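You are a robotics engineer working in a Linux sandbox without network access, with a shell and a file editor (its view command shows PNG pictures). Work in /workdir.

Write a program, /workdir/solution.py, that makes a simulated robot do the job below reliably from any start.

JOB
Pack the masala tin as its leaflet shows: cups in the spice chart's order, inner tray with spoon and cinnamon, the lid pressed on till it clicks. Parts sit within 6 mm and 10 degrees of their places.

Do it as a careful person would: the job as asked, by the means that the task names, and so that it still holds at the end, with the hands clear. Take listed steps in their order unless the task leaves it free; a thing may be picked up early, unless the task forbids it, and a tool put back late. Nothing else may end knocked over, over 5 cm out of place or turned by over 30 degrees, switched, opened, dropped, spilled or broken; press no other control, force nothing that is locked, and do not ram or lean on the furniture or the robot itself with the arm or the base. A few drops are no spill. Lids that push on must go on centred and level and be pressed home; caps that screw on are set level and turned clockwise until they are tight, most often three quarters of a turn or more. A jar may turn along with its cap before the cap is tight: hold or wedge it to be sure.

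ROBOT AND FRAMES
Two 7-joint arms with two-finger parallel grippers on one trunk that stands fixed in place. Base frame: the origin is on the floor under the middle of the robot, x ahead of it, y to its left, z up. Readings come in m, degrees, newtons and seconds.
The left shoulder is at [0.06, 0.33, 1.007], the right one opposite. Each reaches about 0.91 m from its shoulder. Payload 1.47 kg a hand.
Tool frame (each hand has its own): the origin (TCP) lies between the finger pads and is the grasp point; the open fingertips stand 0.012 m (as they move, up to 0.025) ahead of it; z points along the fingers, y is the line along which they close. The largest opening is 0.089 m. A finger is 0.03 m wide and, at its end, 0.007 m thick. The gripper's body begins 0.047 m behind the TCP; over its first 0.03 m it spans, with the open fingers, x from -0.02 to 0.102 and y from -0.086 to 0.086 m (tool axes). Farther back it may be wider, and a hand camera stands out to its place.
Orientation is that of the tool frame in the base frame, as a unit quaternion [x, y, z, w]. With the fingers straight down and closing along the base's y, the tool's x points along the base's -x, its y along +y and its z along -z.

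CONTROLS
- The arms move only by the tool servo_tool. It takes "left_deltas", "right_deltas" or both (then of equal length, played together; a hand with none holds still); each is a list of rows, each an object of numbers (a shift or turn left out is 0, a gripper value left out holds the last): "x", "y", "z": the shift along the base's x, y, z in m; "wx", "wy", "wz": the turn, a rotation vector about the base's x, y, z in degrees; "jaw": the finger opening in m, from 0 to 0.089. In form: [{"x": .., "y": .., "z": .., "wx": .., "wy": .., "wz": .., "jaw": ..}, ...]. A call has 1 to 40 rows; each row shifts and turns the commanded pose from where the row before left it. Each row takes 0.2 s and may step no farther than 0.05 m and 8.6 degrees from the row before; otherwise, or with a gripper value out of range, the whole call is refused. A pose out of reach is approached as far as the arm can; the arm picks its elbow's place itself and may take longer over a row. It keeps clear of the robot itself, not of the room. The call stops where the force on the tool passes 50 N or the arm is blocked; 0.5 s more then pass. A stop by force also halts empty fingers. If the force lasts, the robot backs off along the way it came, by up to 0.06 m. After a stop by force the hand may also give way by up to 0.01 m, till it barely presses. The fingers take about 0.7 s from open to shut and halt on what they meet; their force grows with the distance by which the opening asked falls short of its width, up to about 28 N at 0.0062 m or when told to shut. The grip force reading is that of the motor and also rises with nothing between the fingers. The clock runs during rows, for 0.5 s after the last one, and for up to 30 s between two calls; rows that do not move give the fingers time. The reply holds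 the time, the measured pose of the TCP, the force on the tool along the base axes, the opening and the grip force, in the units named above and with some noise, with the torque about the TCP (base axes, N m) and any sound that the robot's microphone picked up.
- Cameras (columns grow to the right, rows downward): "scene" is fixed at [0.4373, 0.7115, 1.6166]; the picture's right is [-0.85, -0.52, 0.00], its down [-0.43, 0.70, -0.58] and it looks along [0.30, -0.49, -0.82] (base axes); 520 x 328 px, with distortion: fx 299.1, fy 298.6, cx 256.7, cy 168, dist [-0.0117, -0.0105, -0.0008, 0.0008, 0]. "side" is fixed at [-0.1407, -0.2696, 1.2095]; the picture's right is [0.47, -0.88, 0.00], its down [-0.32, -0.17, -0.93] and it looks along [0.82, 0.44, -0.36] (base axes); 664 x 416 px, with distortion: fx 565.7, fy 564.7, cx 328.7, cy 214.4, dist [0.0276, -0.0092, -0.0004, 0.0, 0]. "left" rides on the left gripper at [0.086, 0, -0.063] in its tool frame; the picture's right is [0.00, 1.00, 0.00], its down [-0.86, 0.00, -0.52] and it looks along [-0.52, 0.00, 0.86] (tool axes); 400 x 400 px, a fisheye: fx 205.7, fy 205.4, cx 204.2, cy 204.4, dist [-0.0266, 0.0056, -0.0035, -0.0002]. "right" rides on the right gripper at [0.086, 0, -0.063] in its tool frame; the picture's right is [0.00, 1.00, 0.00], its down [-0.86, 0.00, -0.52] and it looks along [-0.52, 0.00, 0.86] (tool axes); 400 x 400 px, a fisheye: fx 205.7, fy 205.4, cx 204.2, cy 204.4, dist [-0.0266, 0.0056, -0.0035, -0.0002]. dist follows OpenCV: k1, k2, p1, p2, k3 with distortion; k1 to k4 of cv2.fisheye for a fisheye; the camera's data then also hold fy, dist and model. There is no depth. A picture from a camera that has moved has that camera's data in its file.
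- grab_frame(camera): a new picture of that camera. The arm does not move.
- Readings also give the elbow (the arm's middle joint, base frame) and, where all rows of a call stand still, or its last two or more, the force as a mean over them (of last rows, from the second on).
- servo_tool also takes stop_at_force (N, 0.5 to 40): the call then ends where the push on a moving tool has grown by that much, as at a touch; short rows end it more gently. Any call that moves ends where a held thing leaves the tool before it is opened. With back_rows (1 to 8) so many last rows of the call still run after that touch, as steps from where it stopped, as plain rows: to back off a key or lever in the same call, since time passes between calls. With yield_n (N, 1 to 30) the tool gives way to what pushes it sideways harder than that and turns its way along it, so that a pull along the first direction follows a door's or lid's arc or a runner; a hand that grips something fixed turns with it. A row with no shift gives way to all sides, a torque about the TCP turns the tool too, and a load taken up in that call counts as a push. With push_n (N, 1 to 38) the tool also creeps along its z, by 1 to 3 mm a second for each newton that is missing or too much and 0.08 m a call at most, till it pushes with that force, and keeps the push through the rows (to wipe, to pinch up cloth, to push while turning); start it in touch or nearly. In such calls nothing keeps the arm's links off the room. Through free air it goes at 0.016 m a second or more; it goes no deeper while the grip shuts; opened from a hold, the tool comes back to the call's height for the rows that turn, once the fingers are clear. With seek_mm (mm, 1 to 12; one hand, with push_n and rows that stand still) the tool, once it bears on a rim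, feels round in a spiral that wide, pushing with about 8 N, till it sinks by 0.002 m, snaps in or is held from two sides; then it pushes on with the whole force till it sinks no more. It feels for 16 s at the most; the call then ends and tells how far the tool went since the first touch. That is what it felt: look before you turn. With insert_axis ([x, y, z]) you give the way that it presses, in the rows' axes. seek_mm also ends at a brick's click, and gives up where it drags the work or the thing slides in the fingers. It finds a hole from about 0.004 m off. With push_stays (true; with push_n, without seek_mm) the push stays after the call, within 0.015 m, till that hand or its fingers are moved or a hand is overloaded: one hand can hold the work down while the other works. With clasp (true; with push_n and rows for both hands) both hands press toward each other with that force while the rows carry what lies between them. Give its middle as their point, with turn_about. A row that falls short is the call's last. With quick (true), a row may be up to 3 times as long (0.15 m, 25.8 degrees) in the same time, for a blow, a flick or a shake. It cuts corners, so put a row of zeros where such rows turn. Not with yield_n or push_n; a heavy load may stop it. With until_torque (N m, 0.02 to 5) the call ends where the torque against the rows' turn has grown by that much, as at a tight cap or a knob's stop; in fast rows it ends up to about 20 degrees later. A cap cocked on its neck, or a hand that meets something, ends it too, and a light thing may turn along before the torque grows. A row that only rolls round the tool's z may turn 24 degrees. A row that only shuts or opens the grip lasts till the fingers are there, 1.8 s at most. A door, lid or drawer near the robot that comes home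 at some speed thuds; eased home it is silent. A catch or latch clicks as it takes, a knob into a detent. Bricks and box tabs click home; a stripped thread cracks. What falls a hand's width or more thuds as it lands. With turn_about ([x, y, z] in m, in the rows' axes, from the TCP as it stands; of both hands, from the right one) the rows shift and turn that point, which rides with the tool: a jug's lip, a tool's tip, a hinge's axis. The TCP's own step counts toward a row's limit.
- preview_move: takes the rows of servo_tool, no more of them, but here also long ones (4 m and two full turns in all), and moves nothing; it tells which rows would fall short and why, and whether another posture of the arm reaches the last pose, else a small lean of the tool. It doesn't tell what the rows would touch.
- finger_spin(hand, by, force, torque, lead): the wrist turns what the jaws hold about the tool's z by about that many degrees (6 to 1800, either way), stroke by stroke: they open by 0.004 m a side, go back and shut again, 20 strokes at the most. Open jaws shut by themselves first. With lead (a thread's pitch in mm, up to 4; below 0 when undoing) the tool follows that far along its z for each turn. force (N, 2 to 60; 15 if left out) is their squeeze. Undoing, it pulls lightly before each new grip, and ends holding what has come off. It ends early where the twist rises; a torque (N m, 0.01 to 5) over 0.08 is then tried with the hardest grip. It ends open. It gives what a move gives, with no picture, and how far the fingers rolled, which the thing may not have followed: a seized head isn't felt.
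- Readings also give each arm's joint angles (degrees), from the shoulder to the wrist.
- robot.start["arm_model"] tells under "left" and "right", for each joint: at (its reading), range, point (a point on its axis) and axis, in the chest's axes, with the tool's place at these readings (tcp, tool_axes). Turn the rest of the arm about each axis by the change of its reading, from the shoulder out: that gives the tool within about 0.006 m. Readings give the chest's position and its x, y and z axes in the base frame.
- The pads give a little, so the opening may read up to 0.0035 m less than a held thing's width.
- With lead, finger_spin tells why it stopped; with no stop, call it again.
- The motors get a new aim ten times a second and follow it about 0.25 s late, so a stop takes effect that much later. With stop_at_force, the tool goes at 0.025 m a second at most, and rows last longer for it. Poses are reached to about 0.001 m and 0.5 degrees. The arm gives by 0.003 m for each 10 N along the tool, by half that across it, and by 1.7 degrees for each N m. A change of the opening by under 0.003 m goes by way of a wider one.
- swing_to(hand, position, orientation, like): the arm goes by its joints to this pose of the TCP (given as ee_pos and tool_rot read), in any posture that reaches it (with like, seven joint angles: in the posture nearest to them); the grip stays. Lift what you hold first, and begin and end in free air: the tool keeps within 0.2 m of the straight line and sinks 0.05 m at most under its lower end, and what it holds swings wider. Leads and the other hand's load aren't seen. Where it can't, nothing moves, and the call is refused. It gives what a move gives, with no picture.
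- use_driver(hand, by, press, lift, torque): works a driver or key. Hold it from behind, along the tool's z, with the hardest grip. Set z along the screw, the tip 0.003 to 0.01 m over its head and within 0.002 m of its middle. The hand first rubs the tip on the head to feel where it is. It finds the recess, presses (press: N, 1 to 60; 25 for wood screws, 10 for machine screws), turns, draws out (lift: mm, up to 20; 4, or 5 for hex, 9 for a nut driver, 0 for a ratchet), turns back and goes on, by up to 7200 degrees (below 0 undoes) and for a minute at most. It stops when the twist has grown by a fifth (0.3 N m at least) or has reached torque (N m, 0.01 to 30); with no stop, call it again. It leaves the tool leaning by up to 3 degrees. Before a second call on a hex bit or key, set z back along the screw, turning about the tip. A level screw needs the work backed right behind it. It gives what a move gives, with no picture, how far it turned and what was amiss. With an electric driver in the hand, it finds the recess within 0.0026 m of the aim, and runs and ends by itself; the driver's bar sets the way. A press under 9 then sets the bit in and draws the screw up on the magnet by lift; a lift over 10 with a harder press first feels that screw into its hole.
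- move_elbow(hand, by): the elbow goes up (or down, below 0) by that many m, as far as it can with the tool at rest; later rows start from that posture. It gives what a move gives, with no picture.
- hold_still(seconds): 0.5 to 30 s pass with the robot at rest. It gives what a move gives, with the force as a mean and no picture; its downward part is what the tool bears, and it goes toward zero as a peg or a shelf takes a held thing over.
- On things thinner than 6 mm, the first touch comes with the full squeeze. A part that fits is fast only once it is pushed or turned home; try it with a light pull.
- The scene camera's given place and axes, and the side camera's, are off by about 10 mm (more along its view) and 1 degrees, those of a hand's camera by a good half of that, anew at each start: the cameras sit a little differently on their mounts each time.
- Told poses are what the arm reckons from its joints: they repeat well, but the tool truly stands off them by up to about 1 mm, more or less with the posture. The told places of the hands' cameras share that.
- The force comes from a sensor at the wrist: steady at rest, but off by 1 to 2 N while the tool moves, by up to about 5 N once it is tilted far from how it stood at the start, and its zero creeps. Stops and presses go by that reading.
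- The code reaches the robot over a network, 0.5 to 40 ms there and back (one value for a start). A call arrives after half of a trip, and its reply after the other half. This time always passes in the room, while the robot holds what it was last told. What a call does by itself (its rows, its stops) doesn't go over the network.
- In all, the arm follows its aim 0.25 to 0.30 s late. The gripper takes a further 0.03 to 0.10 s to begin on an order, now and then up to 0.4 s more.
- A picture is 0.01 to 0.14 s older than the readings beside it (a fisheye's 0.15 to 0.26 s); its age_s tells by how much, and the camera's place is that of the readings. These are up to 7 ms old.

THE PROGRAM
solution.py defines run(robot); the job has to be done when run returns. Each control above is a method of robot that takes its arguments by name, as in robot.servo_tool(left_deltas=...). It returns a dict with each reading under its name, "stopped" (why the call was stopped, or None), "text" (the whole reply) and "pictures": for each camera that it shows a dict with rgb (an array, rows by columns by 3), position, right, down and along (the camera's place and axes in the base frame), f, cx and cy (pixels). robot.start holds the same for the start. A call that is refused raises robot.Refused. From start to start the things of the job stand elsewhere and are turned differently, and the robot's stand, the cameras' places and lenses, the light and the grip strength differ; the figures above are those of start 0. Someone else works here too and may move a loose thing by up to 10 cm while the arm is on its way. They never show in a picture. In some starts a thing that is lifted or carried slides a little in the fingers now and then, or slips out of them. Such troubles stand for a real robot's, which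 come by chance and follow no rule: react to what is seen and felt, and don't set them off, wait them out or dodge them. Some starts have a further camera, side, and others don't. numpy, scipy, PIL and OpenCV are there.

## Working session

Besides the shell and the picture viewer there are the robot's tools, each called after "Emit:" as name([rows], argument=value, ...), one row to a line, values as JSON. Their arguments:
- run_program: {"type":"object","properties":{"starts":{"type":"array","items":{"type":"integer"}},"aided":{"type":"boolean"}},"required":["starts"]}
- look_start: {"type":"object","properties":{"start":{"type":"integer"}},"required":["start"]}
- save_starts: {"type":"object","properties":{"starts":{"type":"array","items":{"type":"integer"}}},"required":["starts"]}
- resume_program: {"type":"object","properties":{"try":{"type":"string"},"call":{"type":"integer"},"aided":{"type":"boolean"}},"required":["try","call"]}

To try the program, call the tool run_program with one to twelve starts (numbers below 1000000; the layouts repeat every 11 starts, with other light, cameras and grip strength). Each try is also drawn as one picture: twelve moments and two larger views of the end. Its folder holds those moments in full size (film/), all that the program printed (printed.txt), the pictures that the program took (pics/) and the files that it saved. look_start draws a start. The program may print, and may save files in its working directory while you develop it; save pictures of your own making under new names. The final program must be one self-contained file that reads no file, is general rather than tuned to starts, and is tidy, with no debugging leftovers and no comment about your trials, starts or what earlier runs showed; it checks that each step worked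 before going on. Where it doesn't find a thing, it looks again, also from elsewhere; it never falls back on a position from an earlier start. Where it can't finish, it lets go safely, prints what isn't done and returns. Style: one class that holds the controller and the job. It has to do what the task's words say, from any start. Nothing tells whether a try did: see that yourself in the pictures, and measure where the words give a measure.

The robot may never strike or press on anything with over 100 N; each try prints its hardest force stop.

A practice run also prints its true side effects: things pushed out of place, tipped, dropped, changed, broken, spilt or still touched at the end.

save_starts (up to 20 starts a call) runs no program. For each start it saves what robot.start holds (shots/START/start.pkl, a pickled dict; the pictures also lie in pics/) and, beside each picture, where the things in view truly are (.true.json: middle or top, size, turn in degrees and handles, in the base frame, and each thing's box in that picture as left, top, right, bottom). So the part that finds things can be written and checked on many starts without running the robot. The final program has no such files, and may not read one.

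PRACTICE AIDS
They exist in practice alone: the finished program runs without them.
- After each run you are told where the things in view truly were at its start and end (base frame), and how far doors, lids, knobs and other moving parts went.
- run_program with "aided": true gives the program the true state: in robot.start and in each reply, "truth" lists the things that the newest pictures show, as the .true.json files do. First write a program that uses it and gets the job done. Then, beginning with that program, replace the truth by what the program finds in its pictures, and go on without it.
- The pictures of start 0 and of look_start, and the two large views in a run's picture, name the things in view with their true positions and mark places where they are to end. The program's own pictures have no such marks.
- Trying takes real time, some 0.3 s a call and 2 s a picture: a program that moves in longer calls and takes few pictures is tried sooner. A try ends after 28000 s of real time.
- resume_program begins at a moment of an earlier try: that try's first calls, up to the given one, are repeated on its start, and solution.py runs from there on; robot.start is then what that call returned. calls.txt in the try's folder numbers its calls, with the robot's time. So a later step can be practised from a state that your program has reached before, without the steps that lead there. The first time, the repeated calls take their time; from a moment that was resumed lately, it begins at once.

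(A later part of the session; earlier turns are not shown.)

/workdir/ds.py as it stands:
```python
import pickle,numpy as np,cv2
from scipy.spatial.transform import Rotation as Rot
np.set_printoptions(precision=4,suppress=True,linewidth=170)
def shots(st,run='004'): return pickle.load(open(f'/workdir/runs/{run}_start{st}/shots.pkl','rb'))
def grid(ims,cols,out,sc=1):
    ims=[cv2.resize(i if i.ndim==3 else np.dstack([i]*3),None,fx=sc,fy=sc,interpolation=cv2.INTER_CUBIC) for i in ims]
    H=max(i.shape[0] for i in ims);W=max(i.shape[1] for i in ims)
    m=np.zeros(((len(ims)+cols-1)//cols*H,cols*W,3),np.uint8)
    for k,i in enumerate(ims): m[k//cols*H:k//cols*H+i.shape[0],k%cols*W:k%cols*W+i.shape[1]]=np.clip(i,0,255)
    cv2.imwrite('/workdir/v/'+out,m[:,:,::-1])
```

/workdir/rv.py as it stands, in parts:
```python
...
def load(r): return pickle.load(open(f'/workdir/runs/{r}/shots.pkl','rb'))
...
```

```bash
cd /workdir && sed -n 420,500p job.py; cat dbg.py; cat rv.py; ls runs; ls
```

```text
    def press_lid(self):
        tcp, tool = self.pose()
        self.move(tcp - [0, 0, 0.025], tool, 0.001, touch=24)
        return self.clicked

    def put_in(self):
        """Carries the held part to the tin and sets it in its place; where it meets something, looks again."""
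        name = self.held.name
        for _ in range(3):
            self.inspect()
            yaw = self.packing_yaw(self.held)
            if yaw is None:
                raise InterruptedError(f'the place of the {name} is out of reach')
            down = self.lower_cup(yaw) if name in CUPS else self.lower_flat(yaw)
            if down and (name != 'lid' or self.press_lid()):
                return self.release(PARTS[name].seat, yaw)
        raise InterruptedError(f'the {name} does not go in')

    def check(self, name):
        """Looks at how a part has come to lie in the tin."""
        self.things[name].lost = True
        if name == 'lid':
            middle = self.things['tin'].xy
            self.aim('left', at_height(middle, 0.99), self.ahead('left', middle))
            self.spot(self.look(), name)
        else:
            self.inspect()

    # ------------------------------------------------------------ the job

    def advance(self, name):
        """Does the next thing that brings a part nearer to its place."""
        if self.held:
            return self.put_down()
        for wanted in ('tin', name):
            if wanted not in self.things or self.things[wanted].lost:
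                return self.search(wanted)
        plan = self.plan_grip('left', name, packing=True)
        if not plan:
            return self.relay(name)
        self.pick(plan)
        self.tries[name] += 1
        self.put_in()
        self.check(name)

    def undone(self):
        return [name for name in STEPS if 'tin' not in self.things or not self.is_packed(name)]

    def pack(self):
        self.survey()
        moves = dict.fromkeys(STEPS, 0)
        while self.undone():
            name = self.undone()[0]
            moves[name] += 1
            if moves[name] > 16:
                raise RuntimeError(f'the {name} cannot be brought to its place')
            try:
                self.advance(name)
            except InterruptedError as mishap:
                print(f'Taking it up anew: {mishap}.')

    def withdraw(self):
        """Sets down what is still held and takes the hand away."""
        for step in (self.put_down, self.park)[not self.held:]:
            try:
                step()
            except (InterruptedError, RuntimeError, self.robot.Refused) as trouble:
                print(f'While withdrawing: {trouble}.')

    def work(self):
        try:
            self.pack()
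            print('The tin is packed and its lid has clicked.')
        except (InterruptedError, RuntimeError, self.robot.Refused) as trouble:
            print(f'Stopped: {trouble}. Not in place: {", ".join(self.undone())}.')
        self.withdraw()


def run(robot):
    TinPacker(robot).work()


# ---- development recorder
import pickle, time, traceback
np.set_printoptions(precision=1, suppress=True, linewidth=200)
NM={'chilli':'chilli powder cup','mustard':'mustard seed cup','turmeric':'turmeric cup','salt':'salt cup','coriander':'coriander seed cup','clove':'clove cup','cardamom':'cardamom cup','tin':'masala tin','tray':'inner tray','lid':'masala tin lid','spoon':'spice spoon','cinnamon':'cinnamon stick'}
class Rec(TinPacker):
    def __init__(s, robot):
        super().__init__(SimpleNamespace(start=robot.start, Refused=robot.Refused, servo_tool=s.servo, grab_frame=robot.grab_frame, swing_to=robot.swing_to)); s.real = robot; s.T = {}; s.shots = []; s.lines = []; s.calls = 0; s.truth(robot.start)
    def log(s, *a): s.lines.append(f"[{s.calls} t{s.reply['t']:.0f}] " + ' '.join(map(str, a)))
    def truth(s, r):
        tr = r.get('truth') or []
        if isinstance(tr, dict): tr = tr.get('things', [])
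        for t in tr:
            for n in NM:
                if NM[n] == t['name']:
                    o = s.T.get(n)
                    if o and not (s.held and s.held.name == n) and o['centre'][2] < PARTS[n].seat + PARTS[n].height / 2 + 0.01 and length(np.subtract(o['centre'], t['centre'])[:2]) > 0.004: s.log('  ~moved', n, o['centre'], '->', t['centre'], 'yaw', o['yaw'], t['yaw'], 'tilt', t['tilt'])
                    s.T[n] = t
    def play(s, rows, **o):
        s.calls += 1
        super().play(rows, **o)
    def servo(s, **kw):
        r = s.real.servo_tool(**kw); h = [l for l in r['text'].splitlines() if 'heard' in l]; rows = kw[s.hand + '_deltas']
        if r['stopped'] or h:
            s.log('  stop', str(r['stopped']).replace('stopped in ', '').replace('the force on the tool changed by as much as', 'F')[:60], '/%d' % len(rows), h or '', r[s.hand + '_ee_pos'], r[s.hand + '_force'], 'gap', r[s.hand + '_finger_gap'],
                  'foot %.4f' % (r[s.hand + '_ee_pos'][2] + (Rotation.from_quat(r[s.hand + '_tool_rot']).as_matrix() @ s.held.offset)[2]) if s.held else '')
        return r
    def look(s):
        v = super().look()
        if s.held and s.held.name != 'x' and 'tin' in s.T:
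            f = fit_ring(v, s.things['tin'].xy, 0.8015, 0.0884, 0.004, 0); s.log('    tinfit s%.2f seen %.2f' % (f.score, f.seen), 'err', (f.xy - s.T['tin']['centre'][:2]) * 1e3, 'known', (s.things['tin'].xy - s.T['tin']['centre'][:2]) * 1e3)
        return v
    def shoot(s):
        s.calls += 1
        r = s.robot.grab_frame(camera=s.hand); s.truth(r)
        shot = (r['pictures'][s.hand], s.hand, *s.pose(), s.gap())
        s.shots.append(dict(shot=shot, T=dict(s.T), held=s.held and (s.held.name, s.foot(), s.held.tilt), mount=s.mounts[s.hand], where=[f.name for f in traceback.extract_stack()[-7:-1]], call=s.calls))
        return shot
    def measure_hold(s, view):
        foot = s.foot(); n = s.held.name; super().measure_hold(view); f = s.held.fit; h, R = PARTS[n].ring
        c = view.place + R / f.radius * (at_height(f.xy, foot[2] + h) - view.place) - [0, 0, h]
        t = s.T.get(n); rel = lambda p: np.r_[turned((p - foot)[:2], -bearing(s.pose()[1][:, 0])), (p - foot)[2]] * 1e3
        s.log('  hold', n, '#%d' % (len(s.shots) - 1), 's%.2f' % f.score, 'flat', rel(at_height(f.xy, foot[2]))[:2], '3d', rel(c), *(('true', rel(np.array(t['centre']) - [0, 0, PARTS[n].height / 2]), t['tilt']) if t else ()), 'gap', s.gap())
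    def pick(s, plan):
        s.log('PICK', plan.hold.name, plan.hand, 'yaw %.0f tilt %d room %.0f' % (plan.yaw, plan.hold.tilt, plan.room * 1e3), s.things[plan.hold.name].xy.round(3).tolist()); super().pick(plan)
    def search(s, n): s.log('SEARCH', n); super().search(n)
    def put_down(s): s.log('PUTDOWN'); super().put_down()
    def advance(s, n):
        try: super().advance(n)
        except InterruptedError as e: s.log('!!', e); raise
    def check(s, n):
        super().check(n); g, y = s.goal(n); t = s.T.get(n); tin = s.things['tin'].xy
        s.log('CHECK', n, '#%d' % (len(s.shots) - 1), 'lost' * s.things[n].lost, 's%.2f' % s.things[n].fit.score, (s.things[n].xy - g) * 1e3, 'yaw %.0f' % s.things[n].yaw, *(('true', (np.subtract(t['centre'], s.T['tin']['centre'])[:2] - (g - tin)) * 1e3, t['centre'][2], t['tilt'], t['yaw'] + 90, 'tinerr', (tin - s.T['tin']['centre'][:2]) * 1e3) if t else ()))
    def survey(s):
        super().survey(); s.calls += 2
        s.log('SURVEY', {h: (m * ([1e3] * 3 + [57.3] * 3)).round(1).tolist() for h, m in s.mounts.items()}, 'missing', [n for n in NM if n not in s.things], [(n, ((t.xy - s.T[n]['centre'][:2]) * 1e3).round(0).tolist()) for n, t in s.things.items() if n in s.T and length(t.xy - s.T[n]['centre'][:2]) > 0.003])
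def run(robot):
    p = Rec(robot)
    try: p.work()
    finally:
        p.log('END cpu %.0f' % time.process_time()); open('log.txt', 'w').write('\n'.join(p.lines) + '\n'); pickle.dump(p.shots, open('shots.pkl', 'wb'))
import pickle,sys,numpy as np,cv2,glob
from ds import grid
import core as V
np.set_printoptions(precision=4,suppress=True,linewidth=170)
NM={'chilli':'chilli powder cup','mustard':'mustard seed cup','turmeric':'turmeric cup','salt':'salt cup','coriander':'coriander seed cup','clove':'clove cup','cardamom':'cardamom cup','tin':'masala tin','tray':'inner tray','lid':'masala tin lid','spoon':'spice spoon','cinnamon':'cinnamon stick'}
def load(r): return pickle.load(open(f'/workdir/runs/{r}/shots.pkl','rb'))
def view(s):
    v=V.make_view(*s['shot'],s['mount']); v.rgb=s['shot'][0]['rgb']; return v
def draw(v,edges=(),sc=2,gamma=0.8):
    im=cv2.resize((255*(v.rgb/255.)**gamma).astype(np.uint8),None,fx=sc,fy=sc,interpolation=cv2.INTER_CUBIC)
    for e,c in edges:
        for p in e: cv2.circle(im,(int((p[0]+.5)*sc),int((p[1]+.5)*sc)),1,c,-1)
    return im
if __name__=='__main__':
    S=load(sys.argv[1]); ks=[int(k) for k in sys.argv[2:]]
    grid([draw(view(S[k]),sc=1 if len(ks)>2 else 2) for k in ks],min(4,len(ks)),'a.png')
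002_start0
003_start0
004_start0
004_start14
004_start2
004_start5
004_start7
004_start8
005_start0
006_start2
007_start2
008_start2
009_start0
009_start1
009_start3
009_start4
009_start6
009_start7
aid1.py
cal0.py
col0.py
core.py
corr.pkl
dbg.py
ds.py
geo.py
job.py
kin.py
mm.py
mont.py
obs.pkl
per0.py
pics
runs
rv.py
shots
solution.py
start0
t0.py
t1.py
t2.py
t3.py
t4.py
t5.py
t6.py
tv.py
v
v1.py
v2.py
v3.py
vis.py
xp.py
```

```bash
cd /workdir && cat runs/009_start7/log.txt | cut -c1-230; ls runs/009_start7 runs/009_start7/film
```

```text
[24 t38] SURVEY {'left': [0.5, 2.5, -7.0, 0.2, -0.0, 0.3], 'right': [0.8, 6.4, -7.8, -0.2, -0.5, 0.7]} missing [] []
[24 t38] PICK chilli left yaw -27 tilt 0 room 32 [0.57, 0.069]
[33 t87]   hold chilli #10 s0.95 flat [-0.2 -0.4] 3d [-1.2 -0.4 -0.9] true [ 0.9 -0.1  0.1] 0 gap 0.0555
[33 t87]     tinfit s0.92 seen 0.67 err [-1.8 -0.5] known [-0.5  0.1]
[36 t92]   hold chilli #11 s0.90 flat [-0.2 -0.4] 3d [-0.2 -0.4  0. ] true [ 0.4  0.2 -0.2] 0 gap 0.0555
[36 t92]     tinfit s0.76 seen 0.77 err [-1.6  0.4] known [-1.8 -0.4]
[38 t93]   stop row 15 (left hand): F was asked; the commanded pose now lies /16  [0.718, 0.1912, 0.7918] [0.1, 0.0, 0.3] gap 0.0555 foot 0.7443
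[42 t102] CHECK chilli #12  s0.93 [ 0.5 -2.1] yaw 0 true [-1.  -0.2] 0.762 0 -29.0 tinerr [-0.8  0.3]
[42 t102] PICK mustard left yaw -4 tilt 16 room 31 [0.592, 0.297]
[50 t117]   hold mustard #14 s0.99 flat [-0.6 -0.4] 3d [-1.5 -0.4 -1.6] true [-0.   0.2  0.6] 0 gap 0.0552
[50 t117]     tinfit s0.85 seen 0.79 err [-0.9 -0. ] known [-0.8  0.3]
[54 t124]   hold mustard #15 s0.90 flat [-0.2 -0.1] 3d [-1.1 -0.1 -1.6] true [ 0.2  0.3 -0.2] 1 gap 0.0552
[54 t124]     tinfit s0.96 seen 0.47 err [-0.1 -0.3] known [-0.8  0.2]
[60 t133] CHECK mustard #16  s0.98 [ 1.3 -1.9] yaw 0 true [ 1.  -1.2] 0.762 0 80.0 tinerr [-1.2 -0.4]
[60 t133] PICK turmeric left yaw 9 tilt 16 room 28 [0.563, 0.407]
[69 t150]   hold turmeric #18 s0.82 flat [0.6 0.2] 3d [0.8 0.2 0.5] true [1.4 0.3 0.3] 0 gap 0.0548
[69 t150]     tinfit s0.87 seen 0.79 err [-1.1 -0.2] known [-1.2 -0.4]
[72 t156]   hold turmeric #19 s0.81 flat [1.1 0.1] 3d [1.2 0.1 0.1] true [ 1.7 -0.3 -0.2] 1 gap 0.0548
[72 t156]     tinfit s1.00 seen 0.48 err [-0.4 -0.5] known [-0.6 -0.2]
[78 t164] CHECK turmeric #20 lost s0.99 [-0.1 -2.6] yaw -9 true [ 0. -3.] 0.762 0 -23.0 tinerr [-1.3 -0.1]
[78 t164] SEARCH turmeric
[80 t166] PICK salt left yaw -44 tilt 4 room 21 [0.547, -0.149]
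[89 t185]   hold salt #23 s0.63 flat [ 1.4 -0.3] 3d [-1.3 -0.3 -3.1] true [ 2.5 -0.2  1.3] 2 gap 0.0528
[89 t185]     tinfit s0.94 seen 0.83 err [-1.4 -0.6] known [-1.3 -0.1]
[92 t190]   hold salt #24 s0.74 flat [-0.1 -0.2] 3d [ 0.7 -0.2  0.9] true [2.5 0.1 1. ] 1 gap 0.0528
[92 t190]     tinfit s0.94 seen 0.83 err [-0.7 -1.2] known [-1.4 -0.7]
[98 t198] CHECK salt #25  s0.67 [-0.3 -2.3] yaw 0 true [ 0. -2.] 0.762 0 39.0 tinerr [-1.  -0.4]
[98 t198] PICK coriander left yaw 21 tilt 16 room 76 [0.708, 0.58]
[104 t209]   stop row 8 (left hand): the held thing left the tool; the command /9  [0.7012, 0.5763, 0.8461] [-0.7, 0.3, -0.6] gap 0.0 foot 0.7994
[105 t213] !! the coriander slipped out of the fingers
[105 t213] SEARCH coriander
[107 t215]   ~moved coriander [0.707, 0.58, 0.758] -> [0.708, 0.588, 0.758] yaw -124.0 -115.0 tilt 0
[107 t215] PICK coriander left yaw 22 tilt 16 room 82 [0.708, 0.588]
[115 t232]   hold coriander #29 s0.74 flat [-0.3 -0.1] 3d [-0.6 -0.1 -0.6] true [ 0.7 -0.1 -0.8] 0 gap 0.0548
[115 t232]     tinfit s0.95 seen 0.79 err [-1.4  0.2] known [-1.  -0.4]
[119 t238]   hold coriander #30 s0.68 flat [ 0.5 -0.6] 3d [ 1.8 -0.6  2.3] true [ 0.  -0.2 -0.5] 0 gap 0.0548
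[119 t238]     tinfit s1.00 seen 0.47 err [-1.2  0.3] known [-1.4  0.3]
[125 t247] CHECK coriander #31  s0.83 [-2.7 -0.5] yaw 0 true [-2.  -1.8] 0.762 0 249.0 tinerr [-0.9 -0.1]
[125 t247] PICK clove left yaw -39 tilt 10 room 28 [0.636, -0.138]
[131 t258]   stop row 8 (left hand): the held thing left the tool; the command /9  [0.6329, -0.1361, 0.8519] [-0.4, 0.0, -0.1] gap 0.0 foot 0.8047
[132 t262] !! the clove slipped out of the fingers
[132 t262] SEARCH clove
[135 t268]   ~moved clove [0.637, -0.138, 0.758] -> [0.631, -0.143, 0.758] yaw -73.0 -74.0 tilt 0
[135 t268] PICK clove left yaw -40 tilt 10 room 35 [0.631, -0.143]
[145 t290]   hold clove #35 s0.99 flat [ 0.6 -0.5] 3d [-0.8 -0.5 -1.9] true [ 0.6 -0.1 -1.2] 1 gap 0.0532
[145 t290]     tinfit s0.98 seen 0.81 err [-1.7 -0.5] known [-0.9 -0.1]
[149 t297]   hold clove #36 s0.96 flat [ 1.  -0.2] 3d [ 0.3 -0.2 -0.9] true [ 0.6 -0.5 -0.9] 0 gap 0.0532
[149 t297]     tinfit s0.94 seen 0.78 err [0.2 0.1] known [-1.7 -0.3]
[155 t307] CHECK clove #37  s0.98 [-1.9  1.6] yaw 0 true [-3.   1.2] 0.762 0 113.0 tinerr [-1.2 -0.3]
[155 t307] PICK cardamom left yaw 20 tilt 0 room 104 [0.569, 0.513]
[163 t325]   hold cardamom #39 s0.93 flat [-0.2 -0.4] 3d [-0.5 -0.4 -0.3] true [-0.4  0.2 -0.5] 1 gap 0.0555
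[163 t325]     tinfit s0.99 seen 0.66 err [-2.  -0.5] known [-1.2 -0.3]
[166 t329]   hold cardamom #40 s0.92 flat [-0.2 -0.9] 3d [-1.  -0.9 -0.7] true [-0.  -0.9 -0.5] 0 gap 0.0555
[166 t329]     tinfit s0.95 seen 0.78 err [-2.2 -1. ] known [-2.1 -0.4]
[172 t338] CHECK cardamom #41  s0.98 [-0.9 -0.1] yaw 0 true [-2.  0.] 0.762 0 -34.0 tinerr [-1.4 -0.5]
[172 t338] PICK tray left yaw 0 tilt 6 room 59 [0.782, 0.35]
[180 t354]   hold tray #43 s0.97 flat [ 0.3 -0.5] 3d [ 0.  -0.5 -0.4] true [ 1.2  0.  -0.2] 0 gap 0.0176
[180 t354]     tinfit s0.94 seen 0.52 err [-2.2 -0.7] known [-1.4 -0.5]
[182 t356]   stop row 22 (left hand): F was asked; the commanded pose now lies /22  [0.7438, 0.1404, 0.8121] [0.0, 0.1, 0.3] gap 0.0176 foot 0.7801
[186 t365] CHECK tray #44  s0.96 [ 0.2 -0.1] yaw 0 true [-1. -1.] 0.789 0 0.0 tinerr [-1.5 -0.4]
[186 t365] PICK cinnamon right yaw -9 tilt 4 room 7 [0.771, -0.228]
[193 t381] PUTDOWN
[195 t387] !! the cinnamon slipped out of the fingers
[195 t387] SEARCH cinnamon
[199 t394]   ~moved cinnamon [0.771, -0.228, 0.746] -> [0.568, -0.05, 0.746] yaw -100.0 -89.0 tilt 0
[199 t394] PICK cinnamon left yaw 1 tilt 6 room 47 [0.569, -0.05]
[207 t412]     tinfit s0.98 seen 0.71 err [-2.  -0.6] known [-1.5 -0.4]
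[209 t414]   stop row 20 (left hand): F was asked; the commanded pose now lies /21  [0.7442, 0.0978, 0.8137] [-0.1, 0.4, 0.3] gap 0.0232 foot 0.7857
[213 t424] CHECK cinnamon #49  s0.97 [-0.7 -1.2] yaw 0 true [-1.8 -0.9] 0.789 0 0.0 tinerr [-1.3 -0.3]
[213 t424] PICK spoon right yaw -5 tilt 0 room 36 [0.639, -0.235]
[220 t441] PUTDOWN
[221 t441]   stop row 13 (right hand): the held thing left the tool; the comma /13  [0.555, -0.0411, 0.8422] [-0.7, 0.4, 1.1] gap 0.0 foot 0.8157
[222 t445] !! the spoon slipped out of the fingers
[222 t445] SEARCH spoon
[227 t454]   ~moved spoon [0.639, -0.234, 0.745] -> [0.588, -0.115, 0.75] yaw -96.0 -175.0 tilt 85
[227 t454] PICK spoon left yaw -37 tilt 0 room 36 [0.589, -0.116]
[235 t474]     tinfit s0.96 seen 0.52 err [-2.7 -1.1] known [-1.3 -0.3]
[238 t482]   stop row 4 (left hand): F was asked; the commanded pose now lies  /4  [0.7424, 0.182, 0.8096] [-0.3, 0.3, 0.8] gap 0.01 foot 0.7831
[242 t488] CHECK spoon #54  s0.79 [ 2.6 -0.3] yaw 2 true [ 1.4 -0.6] 0.793 85 -49.0 tinerr [-1.6 -0.2]
[242 t488] PICK lid right yaw 18 tilt 16 room 83 [0.796, -0.094]
[249 t505] PUTDOWN
[251 t508]   stop row 22 (right hand): F was asked; the commanded pose now lie /22  [0.6146, -0.0228, 0.7901] [0.1, 0.6, 0.3] gap 0.0296 foot 0.7406
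[253 t516] PICK lid left yaw -32 tilt 4 room 46 [0.621, -0.02]
[256 t522]   ~moved lid [0.795, -0.093, 0.759] -> [0.62, -0.02, 0.759] yaw -88.0 -77.0 tilt 0
[262 t535]   hold lid #57 s0.55 flat [-0.6 -0.6] 3d [-0.6 -0.6 -0.1] true [-0.1  0.1  0.1] 0 gap 0.03
[262 t535]     tinfit s0.97 seen 0.51 err [-2.1 -0.3] known [-1.6 -0.2]
[264 t538]   stop row 14 (left hand): F was asked; the commanded pose now lies /16  [0.7449, 0.1412, 0.8436] [0.7, -0.2, -0.7] gap 0.03 foot 0.7963
[265 t542]   stop row 25 (left hand): F was asked; the commanded pose now lies /28  [0.7463, 0.1402, 0.8403] [-1.1, 0.0, 1.8] gap 0.03 foot 0.7930
[268 t550]   ~moved spoon [0.749, 0.183, 0.793] -> [0.75, 0.173, 0.791] yaw -139.0 -93.0 tilt 25
[268 t550]   hold lid #58 s0.59 flat [-4.7  2.9] 3d [-3.5  2.9  1.6] true [-0.1 -0.2  1.8] 2 gap 0.03
[268 t550]     tinfit s0.98 seen 0.48 err [-2.1 -0.5] known [-2.5 -0.3]
[271 t555]   stop row 15 (left hand): F was asked; the commanded pose now lies /16  [0.7453, 0.141, 0.8392] [1.5, -0.7, -1.6] gap 0.03 foot 0.7919
[272 t558]   stop row 23 (left hand): F was asked; the commanded pose now lies /28 ['heard: snap'] [0.7467, 0.1409, 0.8357] [2.9, 0.1, -0.2] gap 0.03 foot 0.7884
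[276 t567] CHECK lid #59  s0.91 [1.6 0.6] yaw 0 true [0. 0.] 0.81 0 30.0 tinerr [-2.5 -0.6]
[277 t570] END cpu 83
runs/009_start7:
calls.txt
film
film.png
log.txt
pics
printed.txt
shots.pkl
solution.py

runs/009_start7/film:
00_0s.png
01_28s.png
02_84s.png
03_102s.png
04_130s.png
05_170s.png
06_213s.png
07_266s.png
08_331s.png
09_389s.png
10_488s.png
11_570s.png
```

```bash
cd /workdir && cat runs/009_start3/log.txt | cut -c1-230 | grep -v tinfit
```

```text
[21 t36] SURVEY {'left': [1.3, 7.4, 6.7, -0.1, -0.1, -0.1], 'right': [1.6, -3.5, -0.1, -0.6, 0.2, 0.7]} missing [] []
[21 t36] PICK chilli left yaw -33 tilt 0 room 34 [0.613, -0.034]
[31 t87]   hold chilli #10 s0.90 flat [-0.1 -0.4] 3d [-0.5 -0.4 -0.4] true [ 0.3 -0.9  0.3] 0 gap 0.0556
[34 t92]   hold chilli #11 s0.84 flat [ 0.6 -0.8] 3d [ 0.7 -0.8  0.1] true [ 1.7 -0.4 -0.5] 0 gap 0.0556
[40 t103] CHECK chilli #12  s0.92 [-0.7 -3.3] yaw 0 true [-2.  -2.2] 0.762 0 -28.0 tinerr [-1.1 -0.1]
[40 t103] PICK mustard left yaw -12 tilt 16 room 49 [0.579, 0.223]
[48 t117]   hold mustard #14 s0.98 flat [ 0.4 -0.3] 3d [-0.6 -0.3 -1.7] true [ 0.9 -0.8 -0.4] 0 gap 0.0556
[51 t123]   hold mustard #15 s0.90 flat [0.8 0.7] 3d [-0.1  0.7 -1.7] true [1.4 0.9 0.2] 0 gap 0.0556
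[57 t133] CHECK mustard #16  s0.99 [-2.7  1.3] yaw 0 true [-4.   0.8] 0.762 0 54.0 tinerr [-0.8 -0.1]
[57 t133] PICK turmeric left yaw 10 tilt 16 room 20 [0.595, 0.423]
[65 t150]   hold turmeric #18 s0.83 flat [ 0.5 -0.4] 3d [-0.1 -0.4 -1.1] true [ 1.1 -0.9 -0.8] 0 gap 0.0552
[68 t155]   hold turmeric #19 s0.71 flat [-0.2  0. ] 3d [-0.8  0.  -1.1] true [-0.1  0.2 -0.4] 0 gap 0.0552
[74 t164] CHECK turmeric #20  s0.82 [-0.6  0.1] yaw 0 true [ 0. -1.] 0.762 0 -27.0 tinerr [-0.9 -0.1]
[74 t164] PICK salt left yaw -42 tilt 4 room 46 [0.584, -0.143]
[76 t167] !! the salt is not where it was
[76 t167] SEARCH salt
[80 t176] PICK salt left yaw -42 tilt 4 room 45 [0.586, -0.142]
[89 t198]   hold salt #24 s0.61 flat [ 0.9 -0.3] 3d [-0.3 -0.2 -1.4] true [ 1.3 -0.8  1. ] 1 gap 0.0552
[92 t203]   hold salt #25 s0.73 flat [-0.7 -0.1] 3d [ 0.8 -0.1  1.7] true [ 1.6 -0.1  0.4] 0 gap 0.0547
[98 t211] CHECK salt #26  s0.73 [-0.5 -1.2] yaw 0 true [ 0. -1.] 0.762 0 7.0 tinerr [-1.  -0.6]
[98 t211] PICK coriander left yaw 12 tilt 16 room 17 [0.813, 0.497]
[107 t230]   hold coriander #28 s0.85 flat [-0.2 -0.1] 3d [ 0.2 -0.1  0.7] true [ 0.5 -0.8  0.4] 0 gap 0.0547
[110 t236]   hold coriander #29 s0.76 flat [-0.9 -0.6] 3d [-1.1 -0.6 -0.3] true [ 0.2 -1.   0. ] 0 gap 0.0547
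[116 t245] CHECK coriander #30  s0.71 [-0.9  0.3] yaw 0 true [-1.  -0.8] 0.762 0 -82.0 tinerr [-1.2 -0.1]
[116 t245] PICK clove right yaw 6 tilt 0 room 52 [0.612, -0.268]
[123 t260] PUTDOWN
[125 t263]   stop row 21 (right hand): F was asked; the commanded pose now lie /22  [0.561, -0.0397, 0.7879] [0.8, 0.1, 0.2] gap 0.0547 foot 0.7404
[127 t271] PICK clove left yaw -36 tilt 0 room 56 [0.561, -0.04]
[130 t277]   ~moved clove [0.614, -0.267, 0.758] -> [0.563, -0.039, 0.758] yaw -58.0 -35.0 tilt 0
[136 t291]   hold clove #33 s0.94 flat [-1. -1.] 3d [-0.6 -1.   0.4] true [ 0.8 -0.9  0.5] 0 gap 0.0532
[136 t291] !! the place of the clove is out of reach
[136 t291] PUTDOWN
[138 t293]   stop row 22 (left hand): F was asked; the commanded pose now lies /22  [0.5797, 0.1597, 0.7869] [0.0, -0.2, 0.4] gap 0.0528 foot 0.7394
[140 t301] PICK mustard left yaw 34 tilt 16 room -10 [0.772, 0.191]
[144 t306]   stop row 7 (left hand): F was asked; the commanded pose now lies  /12  [0.7681, 0.1876, 0.8186] [-0.4, -0.8, 1.4] gap 0.0752 
[144 t308] !! the fingers met something on the way to the mustard
[144 t308] PICK mustard left yaw 34 tilt 16 room -10 [0.772, 0.192]
[149 t313]   stop row 7 (left hand): F was asked; the commanded pose now lies  /12  [0.7682, 0.1872, 0.8185] [-0.2, -0.8, 1.2] gap 0.0752 
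[149 t315] !! the fingers met something on the way to the mustard
[149 t315] PICK clove left yaw -18 tilt 2 room 35 [0.579, 0.16]
[159 t332]   hold clove #37 s0.96 flat [-0.3  0.1] 3d [0.  0.1 0.3] true [ 0.1 -1.  -0.1] 0 gap 0.0528
[162 t338]   hold clove #38 s0.89 flat [0.6 0.2] 3d [ 0.4  0.2 -0.3] true [ 0.4  0.1 -0.3] 0 gap 0.0528
[168 t349] CHECK clove #39  s0.83 [-0.9 -0. ] yaw 0 true [-1.   0.2] 0.762 0 150.0 tinerr [-0.8  0. ]
[168 t349] PICK cardamom left yaw 20 tilt 0 room 94 [0.575, 0.52]
[174 t360]   stop row 9 (left hand): the held thing left the tool; the command /9  [0.5752, 0.5196, 0.8631] [0.0, -0.5, -0.3] gap 0.0 foot 0.8156
[175 t365] !! the cardamom slipped out of the fingers
[175 t365] SEARCH cardamom
[178 t367]   ~moved cardamom [0.576, 0.519, 0.758] -> [0.594, 0.491, 0.758] yaw -90.0 -92.0 tilt 0
[178 t367] PICK cardamom left yaw 17 tilt 0 room 67 [0.594, 0.491]
[186 t384]   hold cardamom #43 s0.86 flat [-0.1 -0.5] 3d [-0.6 -0.5 -0.5] true [-0.2 -0.2 -0.7] 0 gap 0.0532
[189 t388]   hold cardamom #44 s0.86 flat [ 0.1 -0.3] 3d [-0.4 -0.3 -0.4] true [ 0.5 -0.2 -0.3] 0 gap 0.0532
[191 t390]   stop row 12 (left hand): F was asked; the commanded pose now lies /12  [0.6875, 0.1382, 0.8034] [0.3, -0.4, 0.3] gap 0.0532 foot 0.7559
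[195 t397] CHECK cardamom #45  s0.91 [-0.4 -1.7] yaw 0 true [-1. -2.] 0.762 0 -17.0 tinerr [-1.  0.]
[195 t397] PICK tray left yaw 0 tilt 4 room 62 [0.768, 0.353]
[205 t415]   hold tray #47 s0.92 flat [ 0.8 -0.6] 3d [ 0.  -0.6 -1. ] true [ 0.3 -0.4 -1.1] 0 gap 0.0176
[207 t417]   hold tray #48 s0.92 flat [ 0.6 -0.5] 3d [-0.2 -0.5 -1.1] true [ 0.7 -0.8 -1.6] 0 gap 0.0176
[209 t419]   hold tray #49 s0.96 flat [ 0.8 -0.9] 3d [-0.7 -0.9 -2. ] true [-0.  -0.4 -1.8] 1 gap 0.0176
[211 t422]   hold tray #50 s0.97 flat [ 0.8 -0.2] 3d [-0.8 -0.1 -2. ] true [-0.3  0.  -1.6] 1 gap 0.0176
[213 t424]   hold tray #51 s0.92 flat [ 0.9 -0.4] 3d [-0.9 -0.4 -2.2] true [ 0.  -0.5 -2.6] 0 gap 0.0176
[213 t424] !! the tin is not where it was
[213 t424] PUTDOWN
[215 t427]   stop row 21 (left hand): F was asked; the commanded pose now lies /22  [0.618, 0.3001, 0.7738] [0.0, -0.3, -0.1] gap 0.0176 foot 0.7422
[217 t435] SEARCH tin
[219 t437] PICK tray left yaw 0 tilt 4 room 33 [0.62, 0.3]
[227 t454]   hold tray #54 s0.90 flat [-0.8 -0.9] 3d [-0.2 -0.9  0.7] true [ 0.3 -0.7  0.6] 0 gap 0.0176
[229 t455]   hold tray #55 s0.92 flat [-1.3 -0.8] 3d [-0.6 -0.8  0.8] true [ 0.6 -0.1  0.5] 1 gap 0.0176
[231 t458]   hold tray #56 s0.95 flat [-0.8 -1. ] 3d [-0.1 -1.   0.9] true [ 0.7 -0.9  0.5] 0 gap 0.0176
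[233 t460]   hold tray #57 s0.98 flat [-0.3 -0.5] 3d [-1.6 -0.5 -1.7] true [-0.8  0.1 -1.6] 1 gap 0.0176
[235 t463]   hold tray #58 s0.92 flat [-0.5 -0.7] 3d [-1.7 -0.7 -1.5] true [-1.1 -0.5 -1.5] 1 gap 0.0176
[235 t463] !! the tin is not where it was
[235 t463] PUTDOWN
[237 t466]   stop row 21 (left hand): F was asked; the commanded pose now lies /22  [0.6173, 0.3004, 0.7728] [0.2, -0.1, -0.5] gap 0.0176 foot 0.7412
[239 t474] SEARCH tin
[241 t476] PICK tray left yaw 0 tilt 4 room 33 [0.619, 0.3]
[249 t492]   hold tray #61 s0.92 flat [-0.5 -0.7] 3d [ 0.1 -0.7  0.8] true [ 1.3 -0.6  0.5] 0 gap 0.0176
[251 t493]   hold tray #62 s0.92 flat [-0.3 -0.7] 3d [ 0.3 -0.7  0.8] true [ 0.8 -0.4  1. ] 0 gap 0.0176
[253 t496]   hold tray #63 s0.96 flat [-0.8 -0. ] 3d [-0.2 -0.1  0.8] true [ 1.5 -0.5  0.6] 1 gap 0.0176
[255 t499]   hold tray #64 s0.99 flat [-0.4 -0.7] 3d [ 0.2 -0.7  0.8] true [ 0.5 -0.3  0.7] 0 gap 0.0176
[257 t501]   hold tray #65 s0.92 flat [-0.3 -0.8] 3d [-1.5 -0.8 -1.5] true [-0.6 -0.1 -1.5] 0 gap 0.0176
[257 t501] !! the tin is not where it was
[257 t501] PUTDOWN
[259 t504]   stop row 21 (left hand): F was asked; the commanded pose now lies /22  [0.6196, 0.3003, 0.7731] [0.0, -0.2, -0.1] gap 0.0176 foot 0.7415
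[261 t512] SEARCH tin
[263 t514] PICK tray left yaw 0 tilt 4 room 32 [0.621, 0.3]
[273 t532]   hold tray #68 s0.92 flat [-0.8 -0.8] 3d [-1.1 -0.8 -0.4] true [-0.2 -0.8 -0.5] 0 gap 0.0176
[275 t534]   hold tray #69 s0.91 flat [-0.3 -0.7] 3d [-0.7 -0.7 -0.6] true [ 0.1 -0.7 -0.7] 0 gap 0.0176
[277 t536]   hold tray #70 s0.96 flat [-0.4 -0.5] 3d [-0.9 -0.5 -0.6] true [-0.5 -0.8 -0.5] 0 gap 0.0176
[279 t539]   hold tray #71 s0.99 flat [-0.5 -0.6] 3d [-0.7 -0.6 -0.3] true [ 0.2 -0.3 -0.8] 0 gap 0.0176
[281 t541]   hold tray #72 s0.91 flat [-0.5 -0.7] 3d [-0.9 -0.7 -0.5] true [ 0.3 -0.8 -0.2] 0 gap 0.0176
[281 t541] !! the tin is not where it was
[281 t541] PUTDOWN
[283 t544]   stop row 22 (left hand): F was asked; the commanded pose now lies /22  [0.6196, 0.2999, 0.7722] [-0.1, -0.5, 0.0] gap 0.0176 foot 0.7406
[285 t552] SEARCH tin
[287 t554] PICK tray left yaw 0 tilt 4 room 32 [0.621, 0.3]
[295 t570]   hold tray #75 s0.93 flat [ 0.5 -0.1] 3d [ 0.2 -0.1 -0.3] true [ 0.9 -0.3 -0.5] 1 gap 0.0176
[297 t572]   hold tray #76 s0.92 flat [ 0.5 -0. ] 3d [ 0.2 -0.  -0.4] true [ 0.9 -0.4 -0.5] 1 gap 0.0176
[299 t574]   hold tray #77 s0.96 flat [ 0.6 -0.3] 3d [ 0.  -0.3 -0.7] true [ 1.1  0.  -0.3] 0 gap 0.0176
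[301 t577]   hold tray #78 s0.98 flat [ 0.5 -0.3] 3d [ 0.3 -0.3 -0.4] true [ 1.1  0.2 -0.2] 0 gap 0.0176
[303 t580]   hold tray #79 s0.92 flat [ 1.1 -0.3] 3d [ 0.5 -0.2 -0.8] true [ 0.9 -0.5 -0.8] 1 gap 0.0176
[303 t580] !! the tin is not where it was
[303 t580] PUTDOWN
[305 t582]   stop row 22 (left hand): F was asked; the commanded pose now lies /22  [0.6185, 0.2997, 0.7719] [0.4, -0.4, -0.5] gap 0.0176 foot 0.7403
[307 t590] SEARCH tin
[309 t592] PICK tray left yaw 0 tilt 4 room 32 [0.62, 0.3]
[319 t611]   hold tray #82 s0.90 flat [-1.  -0.7] 3d [-0.6 -0.7  0.5] true [ 0.3 -0.9 -0. ] 0 gap 0.0176
[321 t612]   hold tray #83 s0.91 flat [-0.6 -0.9] 3d [-0.3 -0.9  0.4] true [ 0.4 -0.3 -0.2] 0 gap 0.0176
[323 t615]   hold tray #84 s0.94 flat [-0.8 -0.1] 3d [-0.5 -0.1  0.3] true [-0.2 -0.6 -0.2] 1 gap 0.0176
[325 t617]   hold tray #85 s0.98 flat [-1.2 -0.8] 3d [-0.7 -0.8  0.6] true [ 0.2 -0.2  0.5] 0 gap 0.0176
[327 t620]   hold tray #86 s0.91 flat [-0.9 -0.8] 3d [-0.7 -0.8  0.2] true [-0.4 -0.1 -0.2] 0 gap 0.0176
[327 t620] !! the tin is not where it was
[327 t620] PUTDOWN
[329 t623]   stop row 22 (left hand): F was asked; the commanded pose now lies /22  [0.6185, 0.3001, 0.7712] [-0.2, -0.4, -0.2] gap 0.0176 foot 0.7396
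[332 t633] END cpu 85
```

```bash
cd /workdir && cat ds.py | head -40; python3 - <<'E'
from rv import *
S=load('009_start7')
for k,s in enumerate(S):
    if k>48: print(k,s['where'][-4:],s['held'] and s['held'][0],s['call'])
E
python3 rv.py 009_start7 51 52 53 54
```

```text
import pickle,numpy as np,cv2
from scipy.spatial.transform import Rotation as Rot
np.set_printoptions(precision=4,suppress=True,linewidth=170)
def shots(st,run='004'): return pickle.load(open(f'/workdir/runs/{run}_start{st}/shots.pkl','rb'))
def grid(ims,cols,out,sc=1):
    ims=[cv2.resize(i if i.ndim==3 else np.dstack([i]*3),None,fx=sc,fy=sc,interpolation=cv2.INTER_CUBIC) for i in ims]
    H=max(i.shape[0] for i in ims);W=max(i.shape[1] for i in ims)
    m=np.zeros(((len(ims)+cols-1)//cols*H,cols*W,3),np.uint8)
    for k,i in enumerate(ims): m[k//cols*H:k//cols*H+i.shape[0],k%cols*W:k%cols*W+i.shape[1]]=np.clip(i,0,255)
    cv2.imwrite('/workdir/v/'+out,m[:,:,::-1])
49 ['check', 'inspect', 'look', 'look'] None 213
50 ['pick', 'pick', 'look', 'look'] None 216
51 ['search', 'search', 'look', 'look'] None 227
52 ['pick', 'pick', 'look', 'look'] None 229
53 ['put_in', 'inspect', 'look', 'look'] spoon 235
54 ['check', 'inspect', 'look', 'look'] None 242
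55 ['pick', 'pick', 'look', 'look'] None 245
56 ['pick', 'pick', 'look', 'look'] None 256
57 ['put_in', 'inspect', 'look', 'look'] lid 262
58 ['put_in', 'inspect', 'look', 'look'] lid 268
59 ['check', 'check', 'look', 'look'] None 276
```

View /workdir/v/a.png

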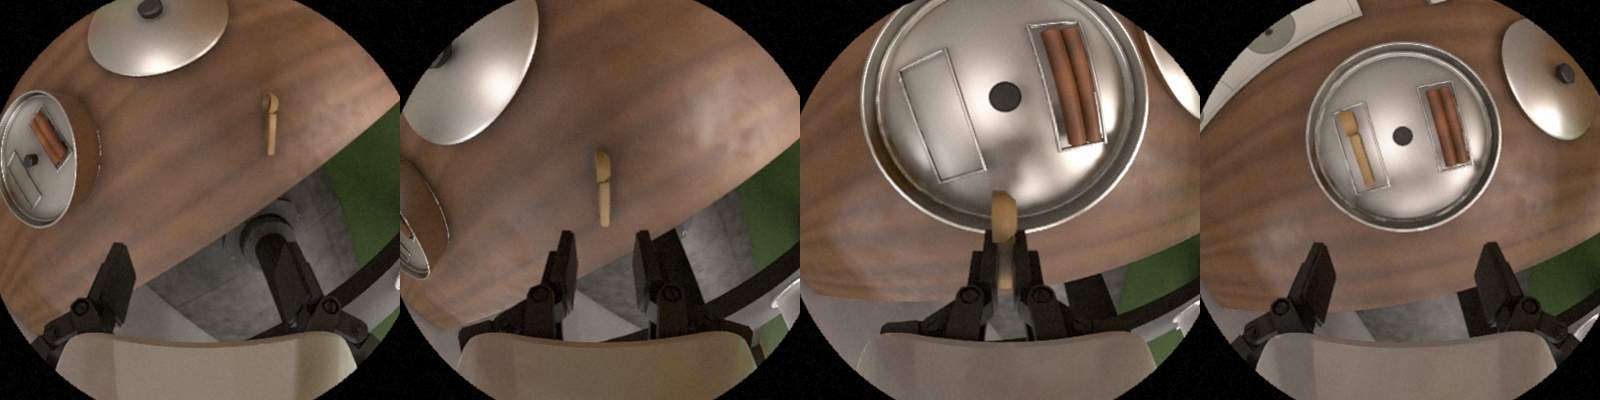

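```bash
cd /workdir && grep -v "tinfit\|hold " runs/009_start6/log.txt | cut -c1-210 | tail -32; echo; grep -v "tinfit\|hold " runs/009_start4/log.txt | cut -c1-210 | tail -8; sed -n 190,200p runs/009_start7/calls.txt | cut -c1-250
```

```text
[160 t333] PICK tray left yaw -6 tilt 4 room 102 [0.773, 0.376]
[171 t353]   stop row 14 (left hand): F was asked; the commanded pose now lies /22  [0.6864, 0.1324, 0.8249] [1.2, 0.4, -1.3] gap 0.0176 foot 0.7933
[178 t364]   stop row 13 (left hand): F was asked; the commanded pose now lies /22  [0.6849, 0.1327, 0.8271] [2.3, 0.6, -0.7] gap 0.0176 foot 0.7955
[184 t374]   stop row 14 (left hand): F was asked; the commanded pose now lies /22  [0.6866, 0.1319, 0.8251] [-0.4, 0.0, 0.5] gap 0.0176 foot 0.7935
[184 t378] !! the tray does not go in
[184 t378] PUTDOWN
[187 t382]   stop row 22 (left hand): F was asked; the commanded pose now lies /22  [0.6179, 0.3194, 0.7726] [-0.3, 0.0, -0.1] gap 0.0176 foot 0.7410
[189 t391] PICK tray left yaw 0 tilt 0 room 44 [0.62, 0.319]
[191 t392] !! the tray lies otherwise than planned for
[191 t392] PICK tray left yaw -10 tilt 0 room 42 [0.617, 0.319]
[195 t397]   stop row 16 (left hand): F was asked; the commanded pose now lies /16  [0.6177, 0.3181, 0.7716] [-0.2, 0.0, 1.1] gap 0.0356 
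[202 t411]   stop row 21 (left hand): F was asked; the commanded pose now lies /22  [0.6869, 0.1325, 0.8121] [-0.2, -0.2, 0.0] gap 0.0176 foot 0.7815
[207 t422] CHECK tray #46  s0.95 [ 0.2 -0. ] yaw 2 true [0. 0.] 0.789 0 0.0 tinerr [-0.   0.1]
[207 t422] PICK cinnamon right yaw 1 tilt 0 room 38 [0.704, -0.325]
[215 t439] PUTDOWN
[217 t444]   stop row 22 (right hand): F was asked; the commanded pose now lie /22  [0.5605, -0.0408, 0.7662] [-0.2, -0.2, 0.3] gap 0.023 foot 0.7397
[219 t452] PICK cinnamon left yaw 0 tilt 0 room 36 [0.56, -0.041]
[223 t459]   ~moved cinnamon [0.703, -0.325, 0.746] -> [0.559, -0.041, 0.746] yaw -89.0 -90.0 tilt 0
[231 t476]   stop row 19 (left hand): F was asked; the commanded pose now lies /21  [0.6886, 0.089, 0.8125] [0.0, 0.0, 0.8] gap 0.0238 foot 0.7860
[235 t485] CHECK cinnamon #50  s0.96 [-0.5 -1.7] yaw 1 true [-1.  -1.9] 0.789 0 1.0 tinerr [-0.2  0. ]
[235 t485] PICK spoon right yaw -11 tilt 0 room 10 [0.728, -0.234]
[242 t503] PUTDOWN
[244 t506]   stop row 21 (right hand): F was asked; the commanded pose now lie /22  [0.5553, -0.0397, 0.767] [-0.1, 0.0, 0.1] gap 0.0119 foot 0.7405
[246 t514] PICK spoon left yaw 0 tilt 0 room 36 [0.56, -0.04]
[249 t521]   ~moved spoon [0.727, -0.233, 0.745] -> [0.561, -0.04, 0.745] yaw -102.0 -90.0 tilt 0
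[259 t544]   stop row 4 (left hand): F was asked; the commanded pose now lies  /4  [0.6823, 0.1735, 0.8088] [-0.7, 0.2, 0.6] gap 0.0119 foot 0.7823
[263 t550] CHECK spoon #54  s0.93 [ 1.9 -1.2] yaw 2 true [ 1.  -0.8] 0.788 0 1.0 tinerr [-0.   0.5]
[263 t550] PICK lid left yaw -30 tilt 30 room 58 [0.775, -0.091]
[280 t581]   stop row 16 (left hand): F was asked; the commanded pose now lies /16  [0.6756, 0.1357, 0.8425] [-0.8, 0.4, 0.2] gap 0.0295 foot 0.7920
[281 t585]   stop row 28 (left hand): F was asked; the commanded pose now lies /28 ['heard: snap'] [0.6787, 0.1348, 0.8357] [-0.2, 0.3, -0.1] gap 0.0295 foot 0.7855
[285 t595] CHECK lid #59  s0.88 [2.  0.6] yaw 0 true [0. 0.] 0.81 0 14.0 tinerr [-2.1 -0.5]
[286 t598] END cpu 76

[232 t474]   stop row 20 (left hand): F was asked; the commanded pose now lies /21  [0.6834, 0.1864, 0.8093] [0.1, -0.4, 0.3] gap 0.012 foot 0.7828
[237 t484] CHECK spoon #50  s0.94 [1.8 0.4] yaw 3 true [1.6 0.7] 0.788 0 1.0 tinerr [-0.8  0.2]
[237 t484] PICK lid left yaw -31 tilt 28 room 67 [0.762, -0.091]
[249 t507]   stop row 16 (left hand): F was asked; the commanded pose now lies /16  [0.6769, 0.1482, 0.8427] [-0.5, -2.0, 0.2] gap 0.0296 foot 0.7922
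[250 t511]   stop None /28 ['heard: snap'] [0.68, 0.1471, 0.835] [-6.0, -0.2, 20.4] gap 0.0292 foot 0.7848
[252 t522]   stop row 7 (left hand): the force on the tool passed its limit at /20  [0.6804, 0.1471, 0.835] [-3.9, -1.8, 2.4] gap 0.0292 foot 0.7847
[257 t529] CHECK lid #53  s0.90 [ 1. -0.] yaw 0 true [0. 0.] 0.81 0 17.0 tinerr [-2.2  1.1]
[258 t532] END cpu 75
190 373.4 s servo_tool
191 377.3 s servo_tool
192 378.9 s servo_tool
193 381.2 s servo_tool
194 385.2 s servo_tool
195 386.7 s servo_tool
196 389.5 s servo_tool
197 390.6 s servo_tool
198 394.0 s servo_tool
199 394.0 s grab_frame
200 397.7 s servo_tool
```

```bash
cd /workdir && python3 - <<'E'
import json,glob
for st in range(0,20):
    f=sorted(glob.glob(f'shots/{st}/pics/*scene*.true.json'))
    if not f: print(st,glob.glob(f'shots/{st}/*/*')[:3]); continue
    d=json.load(open(f[0])); th=d if isinstance(d,list) else d.get('things')
    o=[]
    for t in th:
        if t['name'] in('masala tin','spice spoon','masala tin lid','inner tray'): o.append((t['name'][-5:],t['centre'][:2],t['yaw']))
    print(st,o)
E
```

```text
0 [('a tin', [0.706, 0.155], -97.0), (' tray', [0.758, 0.388], -97.0), ('spoon', [0.73, -0.221], -116.0), ('n lid', [0.772, -0.073], -91.0)]
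1 [('a tin', [0.702, 0.151], -83.0), (' tray', [0.789, 0.376], -79.0), ('spoon', [0.73, -0.234], -103.0), ('n lid', [0.777, -0.083], -94.0)]
2 [('a tin', [0.754, 0.168], -89.0), (' tray', [0.743, 0.362], -90.0), ('spoon', [0.655, -0.221], -120.0), ('n lid', [0.802, -0.074], -86.0)]
3 [('a tin', [0.747, 0.14], -101.0), (' tray', [0.768, 0.353], -93.0), ('spoon', [0.747, -0.223], -82.0), ('n lid', [0.785, -0.088], -90.0)]
4 [('a tin', [0.688, 0.145], -77.0), (' tray', [0.755, 0.377], -91.0), ('spoon', [0.73, -0.23], -92.0), ('n lid', [0.761, -0.091], -88.0)]
5 [('a tin', [0.728, 0.147], -81.0), (' tray', [0.771, 0.376], -79.0), ('spoon', [0.741, -0.218], -93.0), ('n lid', [0.747, -0.075], -83.0)]
6 [('a tin', [0.69, 0.134], -73.0), (' tray', [0.774, 0.376], -95.0), ('spoon', [0.727, -0.233], -102.0), ('n lid', [0.775, -0.09], -90.0)]
7 [('a tin', [0.748, 0.141], -82.0), (' tray', [0.782, 0.35], -88.0), ('spoon', [0.639, -0.234], -96.0), ('n lid', [0.795, -0.093], -88.0)]
8 [('a tin', [0.697, 0.125], -96.0), (' tray', [0.78, 0.333], -91.0), ('spoon', [0.831, -0.236], -54.0), ('n lid', [0.74, -0.088], -93.0)]
9 [('a tin', [0.732, 0.152], -80.0), (' tray', [0.733, 0.359], -90.0), ('spoon', [0.752, -0.228], -79.0), ('n lid', [0.783, -0.085], -96.0)]
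10 [('a tin', [0.735, 0.16], -104.0), (' tray', [0.754, 0.387], -81.0), ('spoon', [0.725, -0.226], -60.0), ('n lid', [0.77, -0.076], -88.0)]
11 [('a tin', [0.706, 0.155], -97.0), (' tray', [0.758, 0.388], -97.0), ('spoon', [0.73, -0.221], -116.0), ('n lid', [0.772, -0.073], -91.0)]
12 [('a tin', [0.702, 0.151], -83.0), (' tray', [0.789, 0.376], -79.0), ('spoon', [0.73, -0.234], -103.0), ('n lid', [0.777, -0.083], -94.0)]
13 [('a tin', [0.754, 0.168], -89.0), (' tray', [0.743, 0.362], -90.0), ('spoon', [0.655, -0.221], -120.0), ('n lid', [0.802, -0.074], -86.0)]
14 [('a tin', [0.747, 0.14], -101.0), (' tray', [0.768, 0.353], -93.0), ('spoon', [0.747, -0.223], -82.0), ('n lid', [0.785, -0.088], -90.0)]
15 [('a tin', [0.688, 0.145], -77.0), (' tray', [0.755, 0.377], -91.0), ('spoon', [0.73, -0.23], -92.0), ('n lid', [0.761, -0.091], -88.0)]
16 [('a tin', [0.728, 0.147], -81.0), (' tray', [0.772, 0.376], -80.0), ('spoon', [0.741, -0.219], -93.0), ('n lid', [0.747, -0.075], -83.0)]
17 [('a tin', [0.69, 0.134], -73.0), (' tray', [0.774, 0.376], -95.0), ('spoon', [0.727, -0.233], -102.0), ('n lid', [0.775, -0.09], -90.0)]
18 [('a tin', [0.748, 0.141], -82.0), (' tray', [0.782, 0.35], -88.0), ('spoon', [0.639, -0.234], -96.0), ('n lid', [0.795, -0.093], -88.0)]
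19 [('a tin', [0.697, 0.125], -96.0), (' tray', [0.78, 0.334], -91.0), ('spoon', [0.831, -0.236], -54.0), ('n lid', [0.74, -0.088], -93.0)]
```

Emit:
look_start(start=6)

```text
t: 0.0
left_ee_pos: [0.4338, 0.1619, 1.0219]
left_tool_rot: [0.0, 1.0, 0.0, 0.001]
left_force: [0.0, 0.0, 0.0]
left_wrist_torque: [0.0, 0.0, 0.0]
left_finger_gap: 0.0889
left_gripper_force: 0.0
left_joint angles: [39.5, -13.7, -13.8, 121.8, -3.4, 71.5, -152.8]
left_elbow: [0.053, 0.352, 1.3038]
right_ee_pos: [0.4298, -0.1716, 1.0088]
right_tool_rot: [0.0, 1.0, 0.0, 0.0]
right_force: [0.0, 0.0, 0.0]
right_wrist_torque: [0.0, 0.0, 0.0]
right_finger_gap: 0.0889
right_gripper_force: 0.0
right_joint angles: [64.5, -18.2, -36.7, 124.7, -11.4, 70.4, -146.9]
right_elbow: [0.066, -0.39, 1.298]
chest position: [0.0001, -0.0, 1.007]
chest axes: [[1.0, -0.0004, 0.0], [0.0004, 1.0, 0.0], [0.0, 0.0, 1.0]]
pictures: runs/010_start6/pics/000_scene.png, runs/010_start6/pics/000_right.png, runs/010_start6/pics/000_left.png, runs/010_start6/pics/000_side.png
```

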